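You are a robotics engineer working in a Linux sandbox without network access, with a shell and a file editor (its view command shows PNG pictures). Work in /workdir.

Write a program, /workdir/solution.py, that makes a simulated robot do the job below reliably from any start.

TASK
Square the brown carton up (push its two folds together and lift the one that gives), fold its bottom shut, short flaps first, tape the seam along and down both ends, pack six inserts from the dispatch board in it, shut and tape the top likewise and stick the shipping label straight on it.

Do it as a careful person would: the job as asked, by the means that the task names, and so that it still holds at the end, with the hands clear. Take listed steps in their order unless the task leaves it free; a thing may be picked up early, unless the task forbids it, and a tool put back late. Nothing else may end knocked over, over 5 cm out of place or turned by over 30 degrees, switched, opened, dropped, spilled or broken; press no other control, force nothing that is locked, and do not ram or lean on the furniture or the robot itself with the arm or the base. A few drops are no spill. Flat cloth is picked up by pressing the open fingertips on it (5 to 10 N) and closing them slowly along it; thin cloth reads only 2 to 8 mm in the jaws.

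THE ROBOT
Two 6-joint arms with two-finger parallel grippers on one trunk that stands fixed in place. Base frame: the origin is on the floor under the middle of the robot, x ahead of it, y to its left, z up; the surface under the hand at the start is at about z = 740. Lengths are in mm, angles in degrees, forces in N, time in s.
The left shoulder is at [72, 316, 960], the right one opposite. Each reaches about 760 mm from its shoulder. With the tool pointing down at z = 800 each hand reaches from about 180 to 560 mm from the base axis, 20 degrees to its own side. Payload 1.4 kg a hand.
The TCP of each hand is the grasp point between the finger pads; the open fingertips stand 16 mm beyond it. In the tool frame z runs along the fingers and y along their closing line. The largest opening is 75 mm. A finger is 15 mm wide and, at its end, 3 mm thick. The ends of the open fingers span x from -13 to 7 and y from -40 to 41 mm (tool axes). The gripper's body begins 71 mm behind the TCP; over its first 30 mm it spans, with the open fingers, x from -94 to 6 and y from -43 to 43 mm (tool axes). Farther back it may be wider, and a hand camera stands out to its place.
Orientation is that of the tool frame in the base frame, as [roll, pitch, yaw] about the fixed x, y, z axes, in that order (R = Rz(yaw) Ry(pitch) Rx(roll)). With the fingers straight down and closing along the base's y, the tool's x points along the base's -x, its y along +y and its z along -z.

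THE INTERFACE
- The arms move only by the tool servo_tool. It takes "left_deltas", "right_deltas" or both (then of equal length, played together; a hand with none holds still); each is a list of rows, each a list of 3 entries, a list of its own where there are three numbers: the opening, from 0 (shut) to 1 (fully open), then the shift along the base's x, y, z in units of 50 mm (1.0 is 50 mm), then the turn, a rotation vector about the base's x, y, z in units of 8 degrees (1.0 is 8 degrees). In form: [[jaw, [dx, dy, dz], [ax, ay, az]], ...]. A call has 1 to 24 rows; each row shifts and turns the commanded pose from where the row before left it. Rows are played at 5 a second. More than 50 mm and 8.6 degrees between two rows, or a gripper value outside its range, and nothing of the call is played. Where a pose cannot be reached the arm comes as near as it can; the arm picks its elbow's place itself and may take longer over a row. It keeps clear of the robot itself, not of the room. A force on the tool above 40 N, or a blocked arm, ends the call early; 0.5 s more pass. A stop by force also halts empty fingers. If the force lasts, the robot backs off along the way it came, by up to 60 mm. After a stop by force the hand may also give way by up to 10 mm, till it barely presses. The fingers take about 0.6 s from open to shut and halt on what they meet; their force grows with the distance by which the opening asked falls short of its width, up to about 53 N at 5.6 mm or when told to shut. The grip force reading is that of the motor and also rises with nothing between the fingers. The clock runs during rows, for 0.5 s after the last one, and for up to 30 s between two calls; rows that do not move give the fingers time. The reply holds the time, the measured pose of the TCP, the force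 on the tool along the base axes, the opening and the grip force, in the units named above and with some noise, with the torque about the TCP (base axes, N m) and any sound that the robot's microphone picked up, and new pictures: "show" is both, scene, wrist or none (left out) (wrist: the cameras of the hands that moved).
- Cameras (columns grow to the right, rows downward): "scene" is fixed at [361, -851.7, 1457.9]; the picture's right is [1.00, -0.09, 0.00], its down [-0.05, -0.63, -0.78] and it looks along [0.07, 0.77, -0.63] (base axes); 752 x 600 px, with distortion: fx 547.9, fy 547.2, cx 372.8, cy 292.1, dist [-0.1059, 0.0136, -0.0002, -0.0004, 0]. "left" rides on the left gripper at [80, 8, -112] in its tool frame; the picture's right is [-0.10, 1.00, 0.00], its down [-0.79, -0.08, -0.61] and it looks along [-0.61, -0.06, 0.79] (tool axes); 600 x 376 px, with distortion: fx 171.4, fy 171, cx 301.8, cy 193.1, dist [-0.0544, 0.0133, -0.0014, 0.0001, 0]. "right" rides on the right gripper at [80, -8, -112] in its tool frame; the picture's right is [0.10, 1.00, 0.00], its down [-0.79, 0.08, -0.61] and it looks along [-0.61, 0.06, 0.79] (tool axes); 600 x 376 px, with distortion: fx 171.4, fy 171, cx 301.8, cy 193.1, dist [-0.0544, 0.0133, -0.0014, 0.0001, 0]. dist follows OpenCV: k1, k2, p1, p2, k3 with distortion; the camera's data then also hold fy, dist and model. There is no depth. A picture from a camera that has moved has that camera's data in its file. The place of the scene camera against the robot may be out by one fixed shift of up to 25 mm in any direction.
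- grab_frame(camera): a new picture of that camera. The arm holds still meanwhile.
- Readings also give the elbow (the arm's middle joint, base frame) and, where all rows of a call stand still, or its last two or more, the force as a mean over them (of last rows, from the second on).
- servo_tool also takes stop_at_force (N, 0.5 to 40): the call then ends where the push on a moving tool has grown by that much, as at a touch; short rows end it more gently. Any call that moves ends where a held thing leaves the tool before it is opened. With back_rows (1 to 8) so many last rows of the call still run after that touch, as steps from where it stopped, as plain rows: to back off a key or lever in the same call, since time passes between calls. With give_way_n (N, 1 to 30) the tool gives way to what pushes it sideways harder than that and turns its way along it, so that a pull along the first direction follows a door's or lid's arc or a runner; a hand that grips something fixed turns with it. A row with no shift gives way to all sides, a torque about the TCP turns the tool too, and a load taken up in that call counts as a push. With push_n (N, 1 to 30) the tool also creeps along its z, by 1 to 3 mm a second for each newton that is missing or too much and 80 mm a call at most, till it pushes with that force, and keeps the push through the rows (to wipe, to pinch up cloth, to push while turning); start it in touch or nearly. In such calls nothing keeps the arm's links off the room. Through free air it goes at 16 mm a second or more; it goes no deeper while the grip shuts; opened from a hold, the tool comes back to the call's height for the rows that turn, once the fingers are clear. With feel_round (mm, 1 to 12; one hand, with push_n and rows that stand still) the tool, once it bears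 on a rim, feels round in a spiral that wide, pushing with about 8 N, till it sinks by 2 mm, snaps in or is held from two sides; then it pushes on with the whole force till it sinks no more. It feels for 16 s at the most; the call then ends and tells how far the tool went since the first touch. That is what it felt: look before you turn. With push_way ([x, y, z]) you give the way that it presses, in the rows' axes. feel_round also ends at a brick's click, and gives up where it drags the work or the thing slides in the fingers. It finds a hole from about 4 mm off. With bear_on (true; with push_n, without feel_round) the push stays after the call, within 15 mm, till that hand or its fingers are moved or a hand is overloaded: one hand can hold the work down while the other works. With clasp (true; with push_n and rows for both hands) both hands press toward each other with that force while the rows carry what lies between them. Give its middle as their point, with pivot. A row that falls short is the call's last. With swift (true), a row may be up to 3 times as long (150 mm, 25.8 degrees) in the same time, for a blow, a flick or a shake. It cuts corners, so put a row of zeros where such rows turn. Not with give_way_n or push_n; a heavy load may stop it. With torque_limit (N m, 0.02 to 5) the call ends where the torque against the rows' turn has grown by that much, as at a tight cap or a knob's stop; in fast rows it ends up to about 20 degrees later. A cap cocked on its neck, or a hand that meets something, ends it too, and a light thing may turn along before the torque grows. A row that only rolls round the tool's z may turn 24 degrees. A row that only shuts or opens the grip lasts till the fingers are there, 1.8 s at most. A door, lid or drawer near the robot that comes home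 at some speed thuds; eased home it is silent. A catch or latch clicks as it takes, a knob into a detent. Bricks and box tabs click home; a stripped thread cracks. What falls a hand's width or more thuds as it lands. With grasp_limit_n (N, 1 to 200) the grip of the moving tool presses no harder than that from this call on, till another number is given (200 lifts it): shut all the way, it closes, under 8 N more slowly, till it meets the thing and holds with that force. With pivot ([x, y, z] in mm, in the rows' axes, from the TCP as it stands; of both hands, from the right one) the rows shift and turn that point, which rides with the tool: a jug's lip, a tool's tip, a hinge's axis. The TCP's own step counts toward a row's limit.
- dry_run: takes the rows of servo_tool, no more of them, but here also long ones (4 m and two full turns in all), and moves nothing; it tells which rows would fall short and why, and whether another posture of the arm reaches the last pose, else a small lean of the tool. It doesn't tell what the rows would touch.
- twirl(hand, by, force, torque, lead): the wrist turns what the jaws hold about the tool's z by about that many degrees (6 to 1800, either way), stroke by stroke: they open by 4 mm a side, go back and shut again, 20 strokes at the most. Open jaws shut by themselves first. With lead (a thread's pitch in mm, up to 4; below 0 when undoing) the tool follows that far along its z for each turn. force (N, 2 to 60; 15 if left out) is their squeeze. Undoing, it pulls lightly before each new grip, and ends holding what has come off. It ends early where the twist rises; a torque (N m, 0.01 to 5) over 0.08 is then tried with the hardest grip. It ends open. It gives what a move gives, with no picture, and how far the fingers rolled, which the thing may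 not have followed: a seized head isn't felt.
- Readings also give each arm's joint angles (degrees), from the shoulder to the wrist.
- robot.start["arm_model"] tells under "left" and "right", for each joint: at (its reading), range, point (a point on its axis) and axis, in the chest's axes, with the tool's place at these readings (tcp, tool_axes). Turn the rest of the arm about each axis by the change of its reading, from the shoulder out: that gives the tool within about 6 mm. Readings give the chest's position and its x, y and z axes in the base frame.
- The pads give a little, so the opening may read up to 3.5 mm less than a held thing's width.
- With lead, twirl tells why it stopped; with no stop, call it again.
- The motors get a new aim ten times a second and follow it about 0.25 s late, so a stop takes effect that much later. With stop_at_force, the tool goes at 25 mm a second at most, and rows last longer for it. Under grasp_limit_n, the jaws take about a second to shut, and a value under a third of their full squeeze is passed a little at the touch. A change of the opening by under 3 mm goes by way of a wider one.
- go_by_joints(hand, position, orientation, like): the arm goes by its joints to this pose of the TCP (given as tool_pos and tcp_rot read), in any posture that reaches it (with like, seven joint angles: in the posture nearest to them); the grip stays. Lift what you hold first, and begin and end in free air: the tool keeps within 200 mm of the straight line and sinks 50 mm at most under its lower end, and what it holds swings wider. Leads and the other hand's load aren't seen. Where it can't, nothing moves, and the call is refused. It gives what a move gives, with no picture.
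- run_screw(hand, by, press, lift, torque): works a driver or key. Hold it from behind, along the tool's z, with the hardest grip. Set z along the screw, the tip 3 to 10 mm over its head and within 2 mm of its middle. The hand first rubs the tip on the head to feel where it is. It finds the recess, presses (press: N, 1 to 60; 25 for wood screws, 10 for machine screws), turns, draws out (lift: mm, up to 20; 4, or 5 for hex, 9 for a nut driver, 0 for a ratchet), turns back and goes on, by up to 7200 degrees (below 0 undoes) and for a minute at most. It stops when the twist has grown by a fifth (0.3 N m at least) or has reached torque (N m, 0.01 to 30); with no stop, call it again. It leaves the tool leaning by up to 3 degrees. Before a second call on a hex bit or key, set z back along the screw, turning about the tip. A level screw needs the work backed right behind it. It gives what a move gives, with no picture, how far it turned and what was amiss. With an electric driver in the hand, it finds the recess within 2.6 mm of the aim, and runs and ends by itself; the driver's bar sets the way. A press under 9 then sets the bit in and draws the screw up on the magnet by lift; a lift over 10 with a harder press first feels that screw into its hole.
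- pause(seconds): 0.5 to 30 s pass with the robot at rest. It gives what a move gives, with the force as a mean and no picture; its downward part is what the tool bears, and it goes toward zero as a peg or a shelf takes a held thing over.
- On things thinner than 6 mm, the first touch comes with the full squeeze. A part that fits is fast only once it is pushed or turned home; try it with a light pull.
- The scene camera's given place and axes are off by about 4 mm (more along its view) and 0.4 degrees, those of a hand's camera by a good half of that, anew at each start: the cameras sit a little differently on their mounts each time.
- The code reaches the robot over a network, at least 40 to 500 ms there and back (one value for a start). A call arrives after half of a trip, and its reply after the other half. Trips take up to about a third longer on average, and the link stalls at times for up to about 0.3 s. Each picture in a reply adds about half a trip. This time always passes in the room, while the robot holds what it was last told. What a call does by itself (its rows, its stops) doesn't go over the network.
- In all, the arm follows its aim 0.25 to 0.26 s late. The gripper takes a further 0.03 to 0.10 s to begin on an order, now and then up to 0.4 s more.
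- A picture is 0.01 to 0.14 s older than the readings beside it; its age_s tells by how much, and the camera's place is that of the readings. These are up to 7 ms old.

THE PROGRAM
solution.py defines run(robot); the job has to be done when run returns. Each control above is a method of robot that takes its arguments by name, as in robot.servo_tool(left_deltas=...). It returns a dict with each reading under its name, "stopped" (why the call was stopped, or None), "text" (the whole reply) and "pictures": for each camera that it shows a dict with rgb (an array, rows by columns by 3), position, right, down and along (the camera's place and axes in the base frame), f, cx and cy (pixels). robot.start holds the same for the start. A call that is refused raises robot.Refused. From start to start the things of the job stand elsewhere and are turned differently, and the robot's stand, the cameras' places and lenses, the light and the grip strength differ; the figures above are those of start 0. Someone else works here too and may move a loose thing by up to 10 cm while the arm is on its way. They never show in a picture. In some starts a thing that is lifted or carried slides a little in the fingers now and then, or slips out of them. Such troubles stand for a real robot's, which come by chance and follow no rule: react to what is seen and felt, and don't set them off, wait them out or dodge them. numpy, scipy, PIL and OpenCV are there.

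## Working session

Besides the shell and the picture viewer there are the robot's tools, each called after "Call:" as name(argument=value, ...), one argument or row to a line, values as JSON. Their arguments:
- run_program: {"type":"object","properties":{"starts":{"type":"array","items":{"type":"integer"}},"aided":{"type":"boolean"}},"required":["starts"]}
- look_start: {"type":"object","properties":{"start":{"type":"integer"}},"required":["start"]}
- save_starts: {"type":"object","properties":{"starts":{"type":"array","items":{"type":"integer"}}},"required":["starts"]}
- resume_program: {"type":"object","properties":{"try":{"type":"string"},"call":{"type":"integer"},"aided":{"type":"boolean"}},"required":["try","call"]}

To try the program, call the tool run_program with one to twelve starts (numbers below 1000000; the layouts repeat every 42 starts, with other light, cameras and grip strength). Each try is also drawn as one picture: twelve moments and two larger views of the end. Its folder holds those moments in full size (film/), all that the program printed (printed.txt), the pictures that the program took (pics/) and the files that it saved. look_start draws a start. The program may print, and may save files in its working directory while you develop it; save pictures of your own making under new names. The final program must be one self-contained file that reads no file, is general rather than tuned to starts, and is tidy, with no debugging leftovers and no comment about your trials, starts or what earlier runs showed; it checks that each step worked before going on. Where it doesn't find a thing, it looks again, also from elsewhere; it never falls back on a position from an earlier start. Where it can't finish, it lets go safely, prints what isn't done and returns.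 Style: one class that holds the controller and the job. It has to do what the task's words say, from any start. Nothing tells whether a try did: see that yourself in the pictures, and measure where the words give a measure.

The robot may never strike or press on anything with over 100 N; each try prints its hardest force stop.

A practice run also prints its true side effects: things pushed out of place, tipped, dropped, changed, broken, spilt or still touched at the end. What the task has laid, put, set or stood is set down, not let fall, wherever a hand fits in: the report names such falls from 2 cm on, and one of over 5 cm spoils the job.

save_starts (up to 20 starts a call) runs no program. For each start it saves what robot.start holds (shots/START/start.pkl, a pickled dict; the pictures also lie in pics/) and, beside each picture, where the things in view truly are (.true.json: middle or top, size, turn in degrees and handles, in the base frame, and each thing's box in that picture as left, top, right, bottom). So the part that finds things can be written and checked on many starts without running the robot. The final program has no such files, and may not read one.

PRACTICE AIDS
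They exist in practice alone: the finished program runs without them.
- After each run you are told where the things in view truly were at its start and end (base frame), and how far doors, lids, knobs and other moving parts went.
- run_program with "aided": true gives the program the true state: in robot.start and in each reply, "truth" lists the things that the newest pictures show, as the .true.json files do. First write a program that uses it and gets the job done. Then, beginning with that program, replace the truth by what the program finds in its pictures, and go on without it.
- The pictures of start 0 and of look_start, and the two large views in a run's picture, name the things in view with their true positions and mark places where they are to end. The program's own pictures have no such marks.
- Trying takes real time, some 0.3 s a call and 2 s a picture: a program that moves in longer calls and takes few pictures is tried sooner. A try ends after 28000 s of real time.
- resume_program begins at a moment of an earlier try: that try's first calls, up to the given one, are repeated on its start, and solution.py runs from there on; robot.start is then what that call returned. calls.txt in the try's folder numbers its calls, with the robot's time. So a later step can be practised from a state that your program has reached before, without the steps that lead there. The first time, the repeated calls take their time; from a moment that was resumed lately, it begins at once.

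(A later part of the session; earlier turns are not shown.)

```bash
cd /workdir; cat dev/src/15_shapes.py dev/src/20_arm.py
```

```text
# The things of the job, each as a list of boxes. Values start with x, y and yaw, and may come in rows.

def level(values, height=0.0):
    values = np.asarray(values, float)
    return shift(values[..., 0], values[..., 1], height) @ turn(Z, values[..., 2])


def block(length, width, low, high):
    return lambda values: [box(level(values), (-length / 2, -width / 2, low), (length / 2, width / 2, high))]


def leaflet_shape(values):
    return [box(level(values, TABLE + 2) @ turn(Y, -60), (0, -210, -1), (297, 210, 1))]


def gun_parts(frame):
    """Handle, roll, hub and roller."""
    return [box(frame, (-153.5, -29.5, -16), (-33, -7.5, 16)), box(frame, (-19, -47, -24), (91, 63, 24)),
            box(frame, (-2, -30, 24), (74, 46, 25)), box(frame, (128.5, -62.5, -25), (153.5, -37.5, 25))]


def gun_shape(values):
    return gun_parts(level(values, GUN_HEIGHT))


def carton_frame(values, posture):
    """The carton's middle, with x along its long walls and z toward the end that is worked on."""
    tip, rise, side = POSTURES[posture]
    return level(values, TABLE + rise + side * sin(np.asarray(values)[..., 3])) @ turn(tip)


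def carton_parts(values, posture):
    """Walls, flaps of the worked end and flaps of the other end, each in the order +y, +x, -y, -x.

    The values go on with the angle between the walls and the eight flaps' angles.
    """
    values = np.asarray(values, float)
    frame, skew = carton_frame(values, posture), values[..., 3]
    long_wall = shift(85 * cos(skew), 85 * sin(skew) + 2)
    short_wall = shift(120) @ turn(Z, skew - 180) @ shift(0, 2)
    walls = [(frame @ turn(Z, about) @ wall, half) for about in (0, 180)
             for wall, half in ((long_wall, np.array([120, 1.8, 51])), (short_wall, np.array([85, 1.8, 47])))]
    flaps = [box(wall @ turn(Y, 180 * end) @ shift(z=half[2]) @ turn(X, values[..., 4 + 4 * end + i]),
                 (FLAP_NOTCH[i % 2] - half[0], -1.8, 0), (half[0] - FLAP_NOTCH[i % 2], 1.8, FLAP))
             for end in (0, 1) for i, (wall, half) in enumerate(walls)]
    return walls + flaps


def balance(parts):
    """The centre of gravity of boxes of one material."""
    return np.average([frame[:3, 3] for frame, _ in parts], 0, [half.prod() for _, half in parts])


SHAPES = {"table edge": block(1, 1000, TABLE - 2, TABLE), "leaflet": leaflet_shape,
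          "taping board": block(270, 330, TABLE, BOARD_TOP), "gun": gun_shape,
          "label": block(76, 114, LABEL_TOP - 1, LABEL_TOP),
          "dispatch board": block(180, 320, TABLE, BOARD_TOP),
          **dict.fromkeys(INSERTS, block(48, 72, BOARD_TOP, INSERT_TOP))}


def sideways(hand, lean, pitch):
    """A hand that points ahead and down by pitch, leans out to its side and has its camera outermost."""
    return turn(Y, pitch) @ aligned(stack(cos(lean), -hand * sin(lean), 0), hand * Y)


def outline(half):
    """Short strokes along a box's edges, as their two ends. A square box stands for a drum."""
    if half[0] == half[1]:
        angles = np.arange(0, 360, 400 / half[0])[:, None] + np.degrees([[[0]], [[1 / half[0]]]])
        return stack(half[0] * cos(angles), half[0] * sin(angles), [-half[2], half[2]]).reshape(2, -1, 3)
    strokes = []
    for axis, a, b in itertools.product(range(3), (-1, 1), (-1, 1)):
        along = np.linspace(-half[axis], half[axis], 2 + int(half[axis] / 5))[1:-1] + [[0], [1]]
        strokes.append(np.roll(stack(along, a * half[axis - 2], b * half[axis - 1]), axis, -1))
    return np.concatenate(strokes, 1)


def hidden(points, eye, parts):
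    """Which points lie behind any of these boxes."""
    out = np.zeros(len(points), bool)
    for frame, half in parts:
        half = np.maximum(half * ([0.8, 0.8, 1] if half[0] == half[1] else 1) - 0.7, 0.01)
        start = (points - frame[:3, 3]) @ frame[:3, :3]
        way = (eye - points) @ frame[:3, :3] + 1e-9
        a, b = (-half - start) / way, (half - start) / way
        out |= np.minimum(a, b).max(1).clip(0) < np.maximum(a, b).min(1).clip(None, 1)
    return out


class CartonJob:
    """The controller of both arms, what it knows of the bench, and the job's steps."""

    def __init__(self, robot):
        self.robot = robot
        self.reading = robot.start
        self.random = np.random.default_rng(0)
        self.offset = {h: np.zeros(6) for h in HANDS}  # true less read joint angles
        self.mount = {h: nominal_mount(h) for h in HANDS}
        self.point = {h: TIP for h in HANDS}  # the point of the tool that works
        self.load = {h: None for h in HANDS}  # weight, its place and the balls of a held thing
        self.held = {}  # the frame of a held thing in the tool's
        self.jaw = {h: min(1.0, self.reading[NAME[h] + "_opening"] / 75) for h in HANDS}
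        self.things = {"table": [box(pose(), (150, -1000, 600), (1200, 1000, TABLE))],
                       "robot": [box(pose(), (-100, -400, 800), (130, 400, 915))]}
        self.known = {}  # the values of each thing's shape
        self.posture = "lying"
        self.rips = 0  # how often tape was heard to come off the roll
        self.command, self.goal, self.force, self.way, self.trim = {}, {}, {}, {}, {}
        self.start_from_readings()

    # ---------------------------------------------------------------- driving the arms

    def call(self, name, **arguments):
        reply = getattr(self.robot, name)(**arguments)
        self.reading = {**self.reading, **reply}
        self.rips += "rip" in reply["text"].partition("heard:")[2].partition("\n")[0]
        return reply

    def read_pose(self, hand):
        angles = self.reading[NAME[hand] + "_tcp_rot"]
        return pose(Rotation.from_euler("xyz", angles, degrees=True).as_matrix(),
                    self.reading[NAME[hand] + "_tool_pos"])

    def joints(self, hand, read=None):
        """The true joint angles, as well as they are known."""
        read = solve(hand, self.read_pose(hand) if read is None else read)
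        return read + self.offset[hand] + FLEX * (read - solve(hand, self.command[hand]))

    def tool(self, hand):
        return forward(hand, self.joints(hand))

    def wanted(self, hand):
        return forward(hand, self.goal[hand])

    def error(self, hand):
        """From the working point to where it should be."""
        return put(self.wanted(hand), self.point[hand]) - put(self.tool(hand), self.point[hand])

    def opening(self, hand):
        return self.reading[NAME[hand] + "_opening"]

    def start_from_readings(self):
        """The robot holds its measured poses at the start and after a stop."""
        for hand in HANDS:
            self.command[hand] = self.read_pose(hand)
            self.goal[hand] = self.joints(hand)
            self.force[hand], self.way[hand], self.trim[hand] = np.zeros(3), np.zeros(6), np.zeros(6)

    def recover(self):
        """After rows that were not played, makes the measured poses the commanded ones."""
        self.start_from_readings()
        for hand, tool in self.command.items():
            with contextlib.suppress(self.robot.Refused):
                self.call("go_by_joints", hand=NAME[hand], position=tool[:3, 3].tolist(),
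                          orientation=Rotation.from_matrix(tool[:3, :3]).as_euler("xyz", degrees=True).tolist())

    def send(self, aims, jaws):
        """Plays rows of motor angles and jaw openings, split as the robot needs them."""
        rows = {h: [] for h in aims}
        for i in range(len(next(iter(aims.values())))):
            ends = {h: forward(h, np.clip(aims[h][i], LOW, HIGH)) for h in aims}
            steps = {h: twist(self.command[h], ends[h]) for h in aims}
            parts = 1 + int(max(max(np.linalg.norm(d) / 49, np.linalg.norm(r) / 8.5)
                                for d, r in steps.values()))
            for hand, (d, r) in steps.items():
                self.command[hand], self.jaw[hand] = ends[hand], float(jaws[hand][i])
                rows[hand] += parts * [[self.jaw[hand], (d / 50 / parts).tolist(),
                                        (r / 8 / parts).tolist()]]
        for first in range(0, len(rows[hand]), 24):
            self.call("servo_tool", **{NAME[h] + "_deltas": rows[h][first:first + 24] for h in rows})
            if self.reading["stopped"]:
                self.start_from_readings()
                raise RuntimeError(f"the arm was stopped: {self.reading['stopped']}")
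            if "approached as far as" in self.reading["text"]:
                self.recover()
                raise RuntimeError("the arm fell short of its way")

    def follow(self, paths, forces=None, jaws=None, rest=True):
        """Follows rows of true joint angles, leading them for friction, weight and force."""
        aims, openings = {}, {}
        for hand, path in paths.items():
            force = (forces or {}).get(hand, np.zeros((len(path), 3)))
            aim = path - self.offset[hand] + self.trim[hand]
            aim += lean_for(hand, path, self.point[hand], force)
            if self.load[hand]:
                aim += lean_for(hand, path, self.load[hand][1], self.load[hand][0] * Z)
            lead = []
            for joints in path:
                self.way[hand] = np.clip(self.way[hand] + 4 * (joints - self.goal[hand]), -1, 1)
                self.goal[hand] = joints
                lead.append(FRICTION * self.way[hand])
            self.force[hand] = force[-1]
            aims[hand] = aim + lead
            if rest:
                aims[hand] = np.vstack([aims[hand], aims[hand][-1], aim[-1] + 0.5 * lead[-1]])
            jaw = (jaws or {}).get(hand, self.jaw[hand])
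            openings[hand] = np.interp(range(len(aims[hand])), (-1, len(path) - 1),
                                       (self.jaw[hand], jaw))
        self.send(aims, openings)

    def move(self, poses, forces=None, jaws=None, step=25, rest=True):
        """Moves the hands together in straight lines through their poses.

        Each hand exerts its force (one, or one for each pose) with its working point.
        """
        poses = {h: np.reshape(p, (-1, 4, 4)) for h, p in poses.items()}
        keys = {h: np.concatenate([[self.wanted(h)], poses[h]]) for h in poses}
        loads = {h: np.vstack([self.force[h], np.broadcast_to(
            (forces or {}).get(h, 0.0), (len(poses[h]), 3))]) for h in poses}
        paths, pushes = {h: [] for h in poses}, {h: [] for h in poses}
        for i in range(len(next(iter(poses.values())))):
            rows = 1 + int(max(max(
                np.linalg.norm(np.diff(put(keys[h][i:i + 2], self.point[h]), axis=0)) / step,
                np.linalg.norm(twist(*keys[h][i:i + 2])[1]) / min(6.5, step / 3),
                np.linalg.norm(loads[h][i + 1] - loads[h][i]) / 2.5) for h in poses))
            share = np.arange(1, rows + 1) / rows
            for h in poses:
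                paths[h].extend(solve(h, blend(*keys[h][i:i + 2], share, self.point[h])))
                pushes[h].extend(loads[h][i] + share[:, None] * (loads[h][i + 1] - loads[h][i]))
        for hand in poses:
            if self.slack(hand, np.array(paths[hand])).min() < -4:
                raise RuntimeError(f"the {NAME[hand]} hand cannot reach its work")
        self.follow({h: np.array(paths[h]) for h in poses},
                    {h: np.array(pushes[h]) for h in poses}, jaws, rest)

    def settle(self, *hands, within=2.5):
        """In free air: works the remaining error of the joints off."""
        for _ in range(3):
            hands = [h for h in hands if np.linalg.norm(self.error(h)) > within]
            if not hands:
                return
            for hand in hands:
                miss = self.goal[hand] - self.joints(hand)
                short = miss * self.way[hand] > 0
                self.trim[hand] = np.clip(self.trim[hand] + np.where(
                    short | (abs(miss) > FRICTION), 0.8 * miss, 0), -4, 4)
                self.way[hand] = np.where(abs(miss) > 0.2, np.sign(miss), 0)
            self.follow({h: self.goal[h][None] for h in hands})

    def track(self, ways, axes, force, most, free=(1, 1, 1)):
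        """Follows rows of poses and learns the force that this takes, along the free ones of these axes."""
        learnt = {h: np.array(force, float) for h in ways}
        for i in range(len(next(iter(ways.values())))):
            self.move({h: ways[h][i] for h in ways},
                      {h: rotate(axes[h][i], learnt[h]) for h in ways}, step=14, rest=False)
            for hand in ways:
                arm, along = (hand, self.goal[hand], self.point[hand]), axes[hand][i, :3, :3].T
                give = lean_for(*arm, along) @ jacobian(*arm) @ along.T + np.eye(3)
                learnt[hand] += 0.7 * np.linalg.solve(give, along @ self.error(hand) * free) * free
                learnt[hand] *= np.where(free, most / max(most, np.linalg.norm(learnt[hand] * free)), 1)

    def grip(self, hand, jaw):
        """Sets the jaws and waits for them."""
        self.send({hand: np.tile(solve(hand, self.command[hand]), (3, 1))}, {hand: [jaw] * 3})

    # ---------------------------------------------------------------- keeping clear

    def slack(self, hand, joints):
        """Degrees left to the nearest end of a joint's range."""
        read = joints - self.offset[hand]
        return np.minimum(read - LOW, HIGH - read).min(-1)

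    def balls(self, hand, joints, jaw=None, fingers=0, laden=True):
        """Centres and radii of the balls that cover an arm, less so many from each finger's end."""
        tool, (shoulder, elbow, end, motor) = chain(hand, joints)
        finger = FINGER[fingers:] + [0, 37.5 * (self.jaw[hand] if jaw is None else jaw), 0, 0]
        held = self.load[hand][2] if self.load[hand] and laden else np.zeros((0, 4))
        local = np.vstack([finger, finger * [1, -1, 1, 1], PALM, held])
        links = [shoulder + t * (elbow - shoulder) for t in (0.4, 0.7, 1)]
        links += [elbow + t * (end - elbow) for t in (0.2, 0.4, 0.6, 0.8, 1)] + [motor]
        centres = local[:, :3] @ np.swapaxes(tool[..., :3, :3], -1, -2) + tool[..., None, :3, 3]
        return (np.concatenate([centres, np.stack(links, -2)], -2),
                np.r_[local[:, 3], 42, 42, 48, 40, 36, 36, 36, 42, 40])

    def room(self, hand, joints, jaw=None, fingers=0, ignore=()):
        """Distance between an arm and the things on the bench."""
        centres, radii = self.balls(hand, joints, jaw, fingers, laden=not fingers)
        return np.min([(box_distance(centres, part) - radii).min(-1)
                       for name, parts in self.things.items() if name not in ignore
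                       for part in parts], 0)

    def apart(self, hand, joints, others):
        """Distance between an arm and the other one."""
        (a, ra), (b, rb) = self.balls(hand, joints), self.balls(-hand, others)
        squares = (dot(a, a)[..., None] + dot(b, b)[..., None, :]
                   - 2 * a @ np.swapaxes(b, -1, -2))
        return (np.sqrt(np.maximum(squares, 0)) - ra[:, None] - rb).min((-1, -2))

    def clearance(self, hand, joints):
        return np.minimum(self.room(hand, joints), self.apart(hand, joints, self.goal[-hand]) - 10)

    def route(self, hand, target, margin):
        """Corners of a free way in joint space to the target, or None."""
        lever = np.array([8.0, 7, 6, 4.5, 4, 3])
        ends = np.array([self.goal[hand], target])
        tight = self.clearance(hand, ends) - 2

        def free(a, b):
            path = np.linspace(a, b, 3 + int(np.linalg.norm((b - a) * lever) / 18))
            away = np.linalg.norm((path[:, None] - ends) * lever, axis=-1)
            return (self.clearance(hand, path) > np.minimum(margin, (tight + 0.1 * away).min(1))).all()

        if free(*ends):
            return ends
        spread = self.random.uniform(0.1, 1, (600, 1)) * [35, 30, 35, 45, 40, 45]
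        nodes = self.random.normal(
            ends[0] + self.random.uniform(-0.3, 1.3, (600, 1)).clip(0, 1) * (ends[1] - ends[0]), spread)
        nodes = nodes[(self.slack(hand, nodes) > 2) & (self.clearance(hand, nodes) > margin + 5)]
        nodes = np.vstack([ends, nodes[:160]])
        cost = np.linalg.norm((nodes[:, None] - nodes) * lever, axis=-1) + 80
        proven = set()
        for _ in range(700):
            before = dijkstra(cost, indices=1, return_predecessors=True)[1]
            way = [0]
            while way[-1] > 1 or len(way) == 1:
                way.append(before[way[-1]])
            if way[-1] < 0:
                break
            for a, b in itertools.pairwise(way):
                if (a, b) not in proven and not free(nodes[a], nodes[b]):
                    cost[a, b] = cost[b, a] = np.inf
                    break
                proven.add((a, b))
            else:
                return nodes[way]
        return None

    def travel(self, hand, target, jaw=None):
        """Goes to a pose by a way that touches nothing."""
        joints = solve(hand, target)
        if self.slack(hand, joints) < -2:
            raise RuntimeError(f"the {NAME[hand]} hand cannot reach its work")
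        for margin in (30, 18, 10):
            corners = self.route(hand, joints, margin)
            if corners is not None:
                break
        else:
            raise RuntimeError(f"the {NAME[hand]} hand finds no free way")
        path, pace = [], 0.65 if self.load[hand] or margin < 20 else 1
        for a, b in itertools.pairwise(corners):
            tools = forward(hand, np.linspace(a, b, 11))
            d, r = (10 * np.linalg.norm(v, axis=1).max() for v in twist(tools[:-1], tools[1:]))
            share = np.linspace(0, 1, 3 + int(max(d / 38, r / 7) / pace))[1:, None]
            path.extend(a + (b - a) * (share - 0.06 * sin(360 * share)))
        self.trim[hand] *= 0.5
        self.follow({hand: np.array(path)}, jaws=None if jaw is None else {hand: jaw})

    def approach(self, ways, jaws=None):
        """Brings hands to the first poses of their ways. A hand that would be in the way is parked."""
        for turn_number, (hand, way) in enumerate(ways.items()):
            joints = solve(hand, way[:1] if -hand in ways else way)
            if not turn_number and self.apart(hand, joints, self.goal[-hand]).min() < 35:
                self.park(-hand)
            self.travel(hand, way[0], None if self.load[hand] else (jaws or {}).get(hand, 0))
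        self.settle(*ways)

    def rating(self, hand, ways, jaw=None, fingers=0, ignore=()):
        """Rates ways (rows of poses) by reach and room: 1 is ample, 0 is none."""
        joints = solve(hand, ways)
        reach = self.slack(hand, joints).min(-1) / 15
        rating = np.minimum(reach, 1) + 0.02 * np.minimum(reach, 3)
        good = reach > -0.2
        room = self.room(hand, joints[good], jaw, fingers, ignore).min(-1) / 20
        rating[good] += np.minimum(room - np.minimum(reach[good], 1), 0)
        return rating

    def touching(self, hand, ways, jaw, row):
        """Rates ways on which the fingertips move the carton, which they meet in this row."""
        return np.minimum(self.rating(hand, ways, jaw, ignore=("carton",)),
                          self.rating(hand, ways[:, row:row + 1], jaw, fingers=4) + 0.5)

    @staticmethod
    def best(rating, *choices):
        """The best rating among the combinations of the choices, and its combination. First choices are liked."""
        options = np.array(list(itertools.product(*choices)), float)
        ratings = np.concatenate([rating(*part.T[..., None])
                                  for part in np.array_split(options, 1 + len(options) // 200)])
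        best = np.argmax(ratings - 0.15 * (abs(options - options[0]) / (np.ptp(options, axis=0) + 1e-9)).sum(1))
        return ratings[best], options[best]

    def choose(self, what, rating, *choices):
        rating, option = self.best(rating, *choices)
        print("   choose", what, option, round(rating, 2))  # DEBUG
        if rating < -0.15:
            raise RuntimeError(f"there is no reach or room to {what}")
        return option
```

```bash
cd /workdir; cat dev/src/50_square.py dev/src/55_fold.py
```

```text
    # ---------------------------------------------------------------- squaring up

    def look_at_carton(self, skew=5, flaps=(3, 3, 3, 3), place=30):
        return self.look("carton", np.r_[place, place, place / 3, skew, flaps, np.zeros(4)])

    def expect(self, place=None, skew=None, flaps=None):
        """Notes what a step should have made of the carton."""
        values = self.known["carton"].copy()
        for where, new in ((slice(0, 3), place), (3, skew), (slice(4, 8), flaps)):
            if new is not None:
                values[where] = new
        self.note("carton", values)

    def gap(self, places, length, width):
        """Distance from the other things of a rectangle on the table, for rows of x, y and yaw."""
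        rim = outline(np.array([length / 2, width / 2, 1]))[0]
        rim = rim[rim[:, 2] > 0][::2] * [1, 1, 0]
        points = put(level(places)[..., None, :, :], np.vstack([rim + 745 * Z, rim + 780 * Z]))
        return np.min([box_distance(points, part).min(-1) for name, parts in self.things.items()
                       if name not in ("table", "table edge", "robot", "carton") for part in parts], 0)

    def on_table(self, places):
        """How far places lie beyond the table's near edge."""
        return put(inverse(level(self.known["table edge"])), np.asarray(places) * [1, 1, 0])[..., 0]

    def shove(self):
        """Slides the flat carton with two fingertips to where its folds are easy to get at."""
        start = self.known["carton"][:3]
        places = start + self.random.uniform(-1, 1, (900, 3)) ** 3 * [110, 90, 25]
        places[:450, 2] += 90 - start[2]
        places[0] = start
        gaps = self.gap(places, 414, 274)
        worth = (np.minimum(gaps / 22, 1) - abs(places[:, 2] - 90) / 50 - abs(places[:, 1] + 40) / 700
                 - np.maximum(abs(places[:, 0] - 420) - 30, 0) / 200
                 - np.maximum(125 - self.on_table(places), 0) / 40)
        for i in np.argsort(-worth):
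            if worth[i] < worth[0] + 0.25:
                return False
            path = np.linspace(start, places[i], 7)
            if self.gap(path, 414, 274).min() > min(gaps[0] - 1, 8):
                break
        print("   shove", start, path[-1], gaps[0], gaps[i])  # DEBUG
        ways = {}
        for hand in HANDS:
            def way(along, lean, pitch):
                return placed(sideways(hand, lean, pitch), HEEL, put(level(path), stack(hand * along, 0, 752)))
            ways[hand] = way(*self.choose("slide the carton", lambda *o: self.rating(
                hand, way(*o), 0, ignore=("table", "carton")), (115, 80), (25, 40, 10), (85, 70, 55, 40)))
        self.approach({h: shift(z=50) @ ways[h] for h in HANDS})
        self.move({h: ways[h][0] for h in HANDS}, step=12)
        self.track({h: ways[h][np.r_[0:7, 6, 6]] for h in HANDS}, dict.fromkeys(HANDS, level(np.zeros((9, 3)))),
                   -4 * Z, 7, free=(1, 1, 0))
        self.move({h: [ways[h][-1], shift(z=50) @ ways[h][-1]] for h in HANDS})
        self.expect(path[-1])
        return True

    def floor_frame(self):
        """The frame on the floor under the middle of the wall that the lying carton rests on."""
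        return level(self.known["carton"]) @ shift(85 * cos(self.known["carton"][3]))

    @staticmethod
    def fingers_at(hand, floor, along, across, height, lean, pitch, jaw=0):
        """Fingers that lean out along the lying carton, the outer one's end at this place."""
        tool = floor @ turn(X, pitch) @ aligned(stack(-hand * sin(lean), 0, -cos(lean)), Y)
        return placed(tool, TIP + stack(0, 37.5 * hand * jaw, 0),
                      put(floor, stack(along, across, height + 10 * abs(sin(pitch)))))

    def lift_fold(self, attempt):
        """Pushes the folds together, lifts the right one until the walls are past square, and lets it back."""
        floor, rest = self.floor_frame(), self.known["carton"][3]
        inward, slide, pitches = floor[:3, 0], 105 * (rest < 20), (0, -10, -20, -30, -40, 10)
        skews = np.maximum(rest, [0, 0, 0, 8 + 3 * (attempt % 2), 16, 28, 40, 52, 65, 78, 90, 103, 116])
        push = np.interp(skews, (12, 16, 28, 52, 78), (21 + min(attempt, 3), 14, 7, 5, 3.5))[:, None] * inward
        rise = np.interp(skews, (52, 90), (0.6, -3))[:, None] * Z

        def stop(out, across, lean, pitch):
            along = 123 + out * np.array([1, 1, 0, 0, 0, 0]) - slide * np.array([0, 0, 0, 1, 1, 1]) + [0, 0, 0, 0, 0, 40]
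            return self.fingers_at(LEFT, floor, along, across, TABLE + np.array([70, 0, 0, 2, 2, 40]),
                                   np.where(np.arange(6) < 4, lean, 55), pitch)

        def lift(out, across, lean, pitch):
            step = np.arange(len(skews))
            return self.fingers_at(RIGHT, floor, -123 - 170 * cos(skews) - out * (step < 2), across,
                                   TABLE - np.interp(skews, (28, 90), (6, 14)) + 170 * sin(skews) + 70 * (step == 0),
                                   lean + (15 - lean) * np.interp(skews, (16, 52), (0, 1)), pitch)

        clear = {"jaw": 0, "ignore": ("table", "carton")}
        left = stop(*self.choose("stop the fold", lambda *o: self.rating(LEFT, stop(*o), **clear),
                                 (16, 9), (0, 15, -15, 30, -30), (38, 28, 18), pitches))
        right = lift(*self.choose("lift the fold", lambda *o: self.rating(RIGHT, lift(*o), **clear),
                                  (16, 9), (0, 15, -15, 30, -30), (-15, -8, 0), pitches))

        def press(held, steps):
            self.move({LEFT: np.tile(left[held], (len(steps), 1, 1)), RIGHT: right[steps]},
                      {LEFT: -2.5 * Z - push[steps], RIGHT: (push + rise)[steps]}, step=8)

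        def span():
            return np.linalg.norm(put(self.tool(LEFT), TIP) - put(self.tool(RIGHT), TIP))

        self.approach({LEFT: left, RIGHT: right})
        self.move({LEFT: left[1], RIGHT: right[1]}, step=12)
        self.move({LEFT: left[1:3], RIGHT: right[1:3]}, {h: [-2 * Z, -2 * Z - 3 * h * inward] for h in HANDS}, step=4)
        flat = span()
        self.move({LEFT: left[2], RIGHT: right[3]}, {LEFT: -2 * Z - 4 * inward, RIGHT: rise[3] + 4 * inward}, step=8)
        press(2, [3])
        press(2, [4, 5, 6])
        print("   span", round(flat), round(span()))  # DEBUG
        if rest < 12 and not 11 < flat - span() < 48:
            self.move({LEFT: left[[2, 2, 1, 0]], RIGHT: right[[4, 2, 1, 0]]},
                      {h: np.outer((3, 2, 0, 0), -h * inward) for h in HANDS}, step=12)
            return
        press(2, [7, 8, 9, 10])
        right = pose(place=-slide * inward) @ right
        self.move({LEFT: left[3], RIGHT: right[10]}, {LEFT: -Z - 4 * inward, RIGHT: 2.5 * inward - Z}, step=10)
        press(4, [10, 11, 12])
        self.move({RIGHT: [*right[10:6:-1], pose(place=30 * (Z - inward)) @ right[7]],
                   LEFT: left[[4, 4, 4, 4, 5]]}, {h: np.outer((2, 1, 0, 0, 0), -h * inward) for h in HANDS}, step=14)
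        self.expect(np.r_[put(floor, (85 * cos(125) - slide, 0, 0))[:2], self.known["carton"][2]], 55)

    def overbend(self):
        """Takes the upper right edge between the open fingers and leans the carton far over to the left.

        The left hand stops the lower edge until the pressure from above keeps it from sliding.
        """
        floor, rest = self.floor_frame(), self.known["carton"][3]
        inward, pitches = floor[:3, 0], (0, -10, -20, -30, -40, 10)
        skews = np.r_[rest, rest, np.linspace(rest, 110, 5), 124, 138, 124, 110, 96, 96]
        out, up = np.array([[28, 28] + 10 * [0] + [25], [55, 5] + 9 * [0] + [5, 55]])
        push = (np.outer([0, 0, 1.5, 3, 3, 3, 1.5, 1, 1, 0.5, 0, 0, 0], inward)
                - np.outer([0, 0, 0, 1, 2, 4, 8, 8, 9, 6, 3, 0, 0], Z))

        def stop(lean, across, pitch):
            return self.fingers_at(LEFT, floor, 123 + np.array([25, 20, 0, 30, 75]), across,
                                   TABLE + np.array([50, 1, 1, 25, 90]), lean - np.array([0, 0, 0, 0, 15]), pitch)

        def astride(across, pitch):
            along = -123 - out - 170 * cos(skews) - 25 * np.tan(np.radians(np.maximum(skews, 60) - 90))
            return self.fingers_at(RIGHT, floor, along, across, TABLE - 21 + up + 170 * sin(skews), 30, pitch, 0.66)

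        left = stop(*self.choose("stop the edge", lambda *o: self.rating(LEFT, stop(*o), 0, ignore=("table", "carton")),
                                 (55, 48, 40), (0, 15, -15, 30, -30), pitches))
        right = astride(*self.choose("bend the carton", lambda *o: self.rating(RIGHT, astride(*o), 0.66, ignore=("carton",)),
                                     (0, 15, -15, 30), pitches))
        self.approach({LEFT: left, RIGHT: right}, {RIGHT: 0.66})
        self.move({LEFT: left[1:3], RIGHT: right[1:3]}, {LEFT: -2 * Z, RIGHT: push[1:3]}, step=10)
        self.move({LEFT: left[[2] * 4], RIGHT: right[3:7]}, {LEFT: -2 * Z - 3 * inward, RIGHT: push[3:7]}, step=8)
        self.move({LEFT: left[2:]}, step=20)
        self.move({RIGHT: right[7:9]}, {RIGHT: push[7:9]}, step=8)
        self.call("pause", seconds=4)
        self.move({RIGHT: right[9:]}, {RIGHT: push[9:]}, step=14)
        self.expect(np.r_[floor[:2, 3], self.known["carton"][2]], 88)

    def square_up(self):
        self.look_at_carton(skew=0, flaps=np.zeros(4))
        for _ in range(2):
            if self.shove():
                self.look_at_carton(skew=0, flaps=np.zeros(4))
        for attempt in range(8):
            skew = self.known["carton"][3]
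            if skew > 84:
                return
            if skew < 40:
                self.lift_fold(attempt)
            else:
                self.overbend()
            self.look_at_carton(skew=35, place=45)
        raise RuntimeError("the carton does not stay square")

    # ---------------------------------------------------------------- moving the carton, folding its flaps

    def free_place(self, x, y, yaw):
        """The place nearest to this one where the standing carton is on the table and clear of the other things."""
        shifts = self.random.uniform(-1, 1, (600, 3)) ** 3 * [130, 130, 0]
        places = shifts + [x, y, yaw]
        lack = (np.maximum(25 - self.gap(places, 250, 180), 0)
                + np.maximum(97 + 20 * abs(cos(yaw)) - self.on_table(places), 0))
        return places[np.argmin(np.linalg.norm(shifts, axis=1) + 5 * lack)]

    def tumble(self, posture, place, flaps):
        """Clasps the carton on the near side of its balance point, so that it swings over as it is lifted."""
        square, half = (90, 122) if self.posture == "lying" else (180, 87)
        before, after = self.known["carton"], np.r_[place, 90, flaps]
        start = pose(place=balance(self.things["carton"])) @ turn(Z, before[2] - square) @ shift(-32, 0, -2)
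        end = pose(place=balance(carton_parts(after, posture))) @ turn(Z, after[2] - square)
        corners = put(inverse(start), np.vstack([put(frame, sizes * list(itertools.product((-1, 1), repeat=3)))
                                                 for frame, sizes in self.things["carton"]]))
        share = np.array([0, 0, 0, 0, 0.2, 0.4, 0.6, 0.8, 1, 1, 1, 1])
        clear = np.array([0, 0, 0, 35, 35, 35, 35, 35, 35, 15, -8, 0])
        out = half + np.r_[30, np.zeros(10), 35]
        path = blend(start, end, share) @ shift(-0.6 * share * np.maximum(clear, 0))
        path[:, 2, 3] = TABLE + clear - rotate(turn(Y, 90 * share)[:, None], corners)[..., 2].min(1)
        ways = {}
        for hand in HANDS:
            def way(lean, pitch, sweep, roll):
                return placed(path @ sideways(hand, lean, pitch + sweep * share) @ turn(Z, hand * roll),
                              TIP + np.multiply.outer(cos(roll), HEEL - TIP), put(path, np.outer(hand * out, Y)))

            ways[hand] = way(*self.choose("turn the carton over", lambda *o: self.touching(hand, way(*o), 0, 1),
                                          (55, 62, 45, 35), (42, 30, 54, 18), (60, 45), (0, 30, -30, -60, 60, -90)))
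        self.approach(ways)
        squeeze = np.array([0] + 9 * [4.5] + [0])[:, None] * path[1:, :3, 1]
        for rows, step in ((slice(0, 2), 6), (slice(2, 10), 12), (slice(10, 11), 10)):
            self.move({h: ways[h][1:][rows] for h in HANDS},
                      {h: (0.7 * Z * (clear[1:, None] > 0) - h * squeeze)[rows] for h in HANDS}, step=step)
        self.posture = posture
        self.note("carton", after)

    def at_flap(self, flap, angles, reach, tool, point=HEEL, off=0, along=0):
        """Poses of the shut fingers on a flap's outer face, so far from its crease; and the flap's axes.

        The tool's turn is given as if the flap's crease ran along x.
        """
        values = self.known["carton"] + np.multiply.outer(angles - self.known["carton"][4 + flap], np.eye(12)[4 + flap])
        frame = carton_parts(values, self.posture)[4 + flap][0]
        tool = turn(Z, self.known["carton"][2] - (90 if flap % 2 else 180)) @ tool
        return placed(tool, point, put(frame, stack(along, 2 + off, reach - FLAP / 2))), frame

    def fold_short_flaps(self, furthest):
        """Presses both short flaps in at once, far enough for them to stay down."""
        flap = {LEFT: 1, RIGHT: 3}

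        def way(hand, pitch, off=0):
            angles = np.r_[np.linspace(min(self.known["carton"][4 + flap[hand]], 50), furthest, 11), furthest]
            lean = np.interp(angles, (0, 40, 90, 120, 140, 160), (50, 42, 38, 33, 24, 11))
            return self.at_flap(flap[hand], angles, 66, sideways(hand, lean, pitch),
                                HEEL + np.outer(np.interp(angles, (60, 120), (0, 1)), TOE - HEEL), off)

        pitch = {h: self.choose("fold a short flap", lambda p: self.rating(h, way(h, p)[0], 0, ignore=("carton",)),
                                (88, 78, 68, 58, 98))[0] for h in HANDS}
        self.approach({h: way(h, pitch[h], 30)[0] for h in HANDS})
        self.move({h: way(h, pitch[h])[0][0] for h in HANDS}, step=12, rest=False)
        self.track(*({h: way(h, pitch[h])[i] for h in HANDS} for i in (0, 1)), -2 * Y, 9)
        self.move({h: way(h, pitch[h])[0][[9, 8, 7, 6, 4, 2, 1]] for h in HANDS}, step=15)
        self.expect(flaps=self.known["carton"][4:8] * [1, 0, 1, 0] + [0, 85, 0, 85])

    def drag(self, place):
        """Pinches a standing flap and slides the carton round by it."""
        places = level(np.linspace(self.known["carton"][:3], place, 7))
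        path = pose(place=np.outer([55, 0, 3, 3, 3, 3, 3, 3, 55], Z)) @ places[np.r_[0, 0:7, 6]] @ inverse(places[0])

        def way(flap, along, tilt, about):
            flaps = np.array([frame for frame, _ in self.things["carton"][4:8]])
            return path @ flaps[flap.astype(int)] @ shift(along, 0, FLAP / 2 - 20) @ turn(Y, 180 + tilt) @ turn(Z, about)

        found = {h: self.best(lambda *o: self.touching(h, way(*o), 0.7, 1),
                              (0, 2), (0, 35, -35, 70, -70), (0, 20, -20, 38, -38, 50, -50), (0, 180)) for h in HANDS}
        hand = max(HANDS, key=lambda h: found[h][0])
        print("   choose drag", hand, found[hand][1], round(found[hand][0], 2))  # DEBUG
        poses = way(*found[hand][1])
        self.approach({hand: poses}, {hand: 0.7})
        self.move({hand: poses[1]}, step=15)
        self.grip(hand, 0)
        self.track({hand: poses[np.r_[2:8, 7]]}, {hand: places}, 0 * Z, 5, free=(1, 1, 0))
        self.move({hand: poses[7]})
        self.grip(hand, 0.7)
        self.move({hand: poses[8]})
        self.expect(place)
        if place[2] > 225:
            values = self.known["carton"]
            self.note("carton", np.r_[values[:4] - [0, 0, 180, 0], np.roll(values[4:].reshape(2, 4), 2, 1).ravel()])

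    def fold_long_flap(self, hand):
        """Folds the long flap on a hand's side down once, so that it leans inward. The other hand steadies the carton."""
        flap = 1 + hand
        angles = np.linspace(min(self.known["carton"][4 + flap], 30), 99, 9)

        def way(h, pitch, lean, off=0):
            if h == hand:
                return self.at_flap(flap, angles, 64, sideways(h, lean - angles / 13, pitch), off=off)
            return self.at_flap(2 - flap, 0 * angles, -18, sideways(h, lean, pitch), off=off)

        grip = {h: self.choose("fold a long flap", lambda *o: self.rating(h, way(h, *o)[0], 0, ignore=("carton",)),
                               (58, 45, 70, 32, 82), (55, 45, 35)) for h in HANDS}
        self.approach({h: way(h, *grip[h], 25)[0] for h in (hand, -hand)})
        self.move({h: way(h, *grip[h])[0][0] for h in HANDS}, step=10, rest=False)
        self.track(*({h: way(h, *grip[h])[i] for h in HANDS} for i in (0, 1)), -1.5 * Y, 7)
        self.move({h: way(h, *grip[h], 22)[0][[7, 5, 2]] for h in HANDS}, step=18)
        self.expect(flaps=np.where(np.arange(4) == flap, 45, self.known["carton"][4:8]))

    def fold_over_short_flaps(self):
        """The right hand lies across both short flaps, which would jam a long one, and the left starts the near one."""
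        carton, angles = carton_frame(self.known["carton"], self.posture), np.linspace(self.known["carton"][4], 99, 10)

        def way(pitch, lean, off=0):
            return self.at_flap(0, angles, 68, turn(Z, 90) @ sideways(LEFT, lean, pitch), TIP, off, 30)

        poses, axes = way(*(grip := self.choose("fold a long flap", lambda *o: self.rating(
            LEFT, way(*o)[0], 0, ignore=("carton",)), (60, 68, 50), (42, 55, 30))))
        bridge = eased(RIGHT, placed(carton @ turn(Z, -16) @ aligned((cos(48), 0, -sin(48)), Z), HEEL,
                                     put(carton, [(25, -30, 155), (55, -60, 85), (55, -63, 39)])))
        self.approach({RIGHT: bridge, LEFT: way(*grip, 25)[0]})
        self.move({RIGHT: bridge[1:]}, {RIGHT: np.outer((0, -3), Z)}, step=12)
        self.move({LEFT: poses[0]}, step=10, rest=False)
        self.track({LEFT: poses[np.r_[:7, 6]]}, {LEFT: axes[np.r_[:7, 6]]}, (0, -2.5, -1), 7)
        self.move({RIGHT: bridge[1::-1]}, step=15)
        self.track({LEFT: poses[7:]}, {LEFT: axes[7:]}, self.force[LEFT] @ axes[6, :3, :3], 8)
        self.move({LEFT: way(*grip, 22)[0][[8, 5, 3]]}, step=18)
        self.expect(flaps=(45, 86, self.known["carton"][6], 86))

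    def bring(self, place, within):
        """Drags the open carton until it is seen at the place."""
        for _ in range(3):
            miss = self.known["carton"][:3] - place
            if max(abs(miss[0]), abs(miss[1]) / 1.5, 3 * abs(wrap(miss[2], 180))) < within:
                return
            self.drag(np.r_[place[:2], self.known["carton"][2] - wrap(miss[2] - 20, 180) - 20])
            self.look_at_carton(flaps=np.full(4, 10))

    def fold_shut(self):
        """Folds the short flaps in, and the long ones over them at the place for taping."""
        for attempt in range(4):
            if self.known["carton"][[5, 7]].min() > 65 - 4 * attempt:
                break
            self.bring(self.free_place(408, -20, 90), 25)
            self.fold_short_flaps(160 if self.posture == "on flaps" else 138)
            self.look_at_carton(flaps=(5, 45, 5, 45))
        else:
            raise RuntimeError("the short flaps do not stay down")
        for attempt in range(6):
            right, left = self.known["carton"][[4, 6]] > 30
            if not (right or left) and (attempt or self.posture == "upright"):
                self.bring(self.free_place(418, -45, 120), 16)
                self.fold_over_short_flaps()
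            else:
                self.bring(self.taping_place(), 16)
                if right and left:
                    return
                self.fold_long_flap(LEFT if right else RIGHT)
            self.look_at_carton(flaps=(45, 14, 45, 14))
        raise RuntimeError("the long flaps do not stay folded")
```

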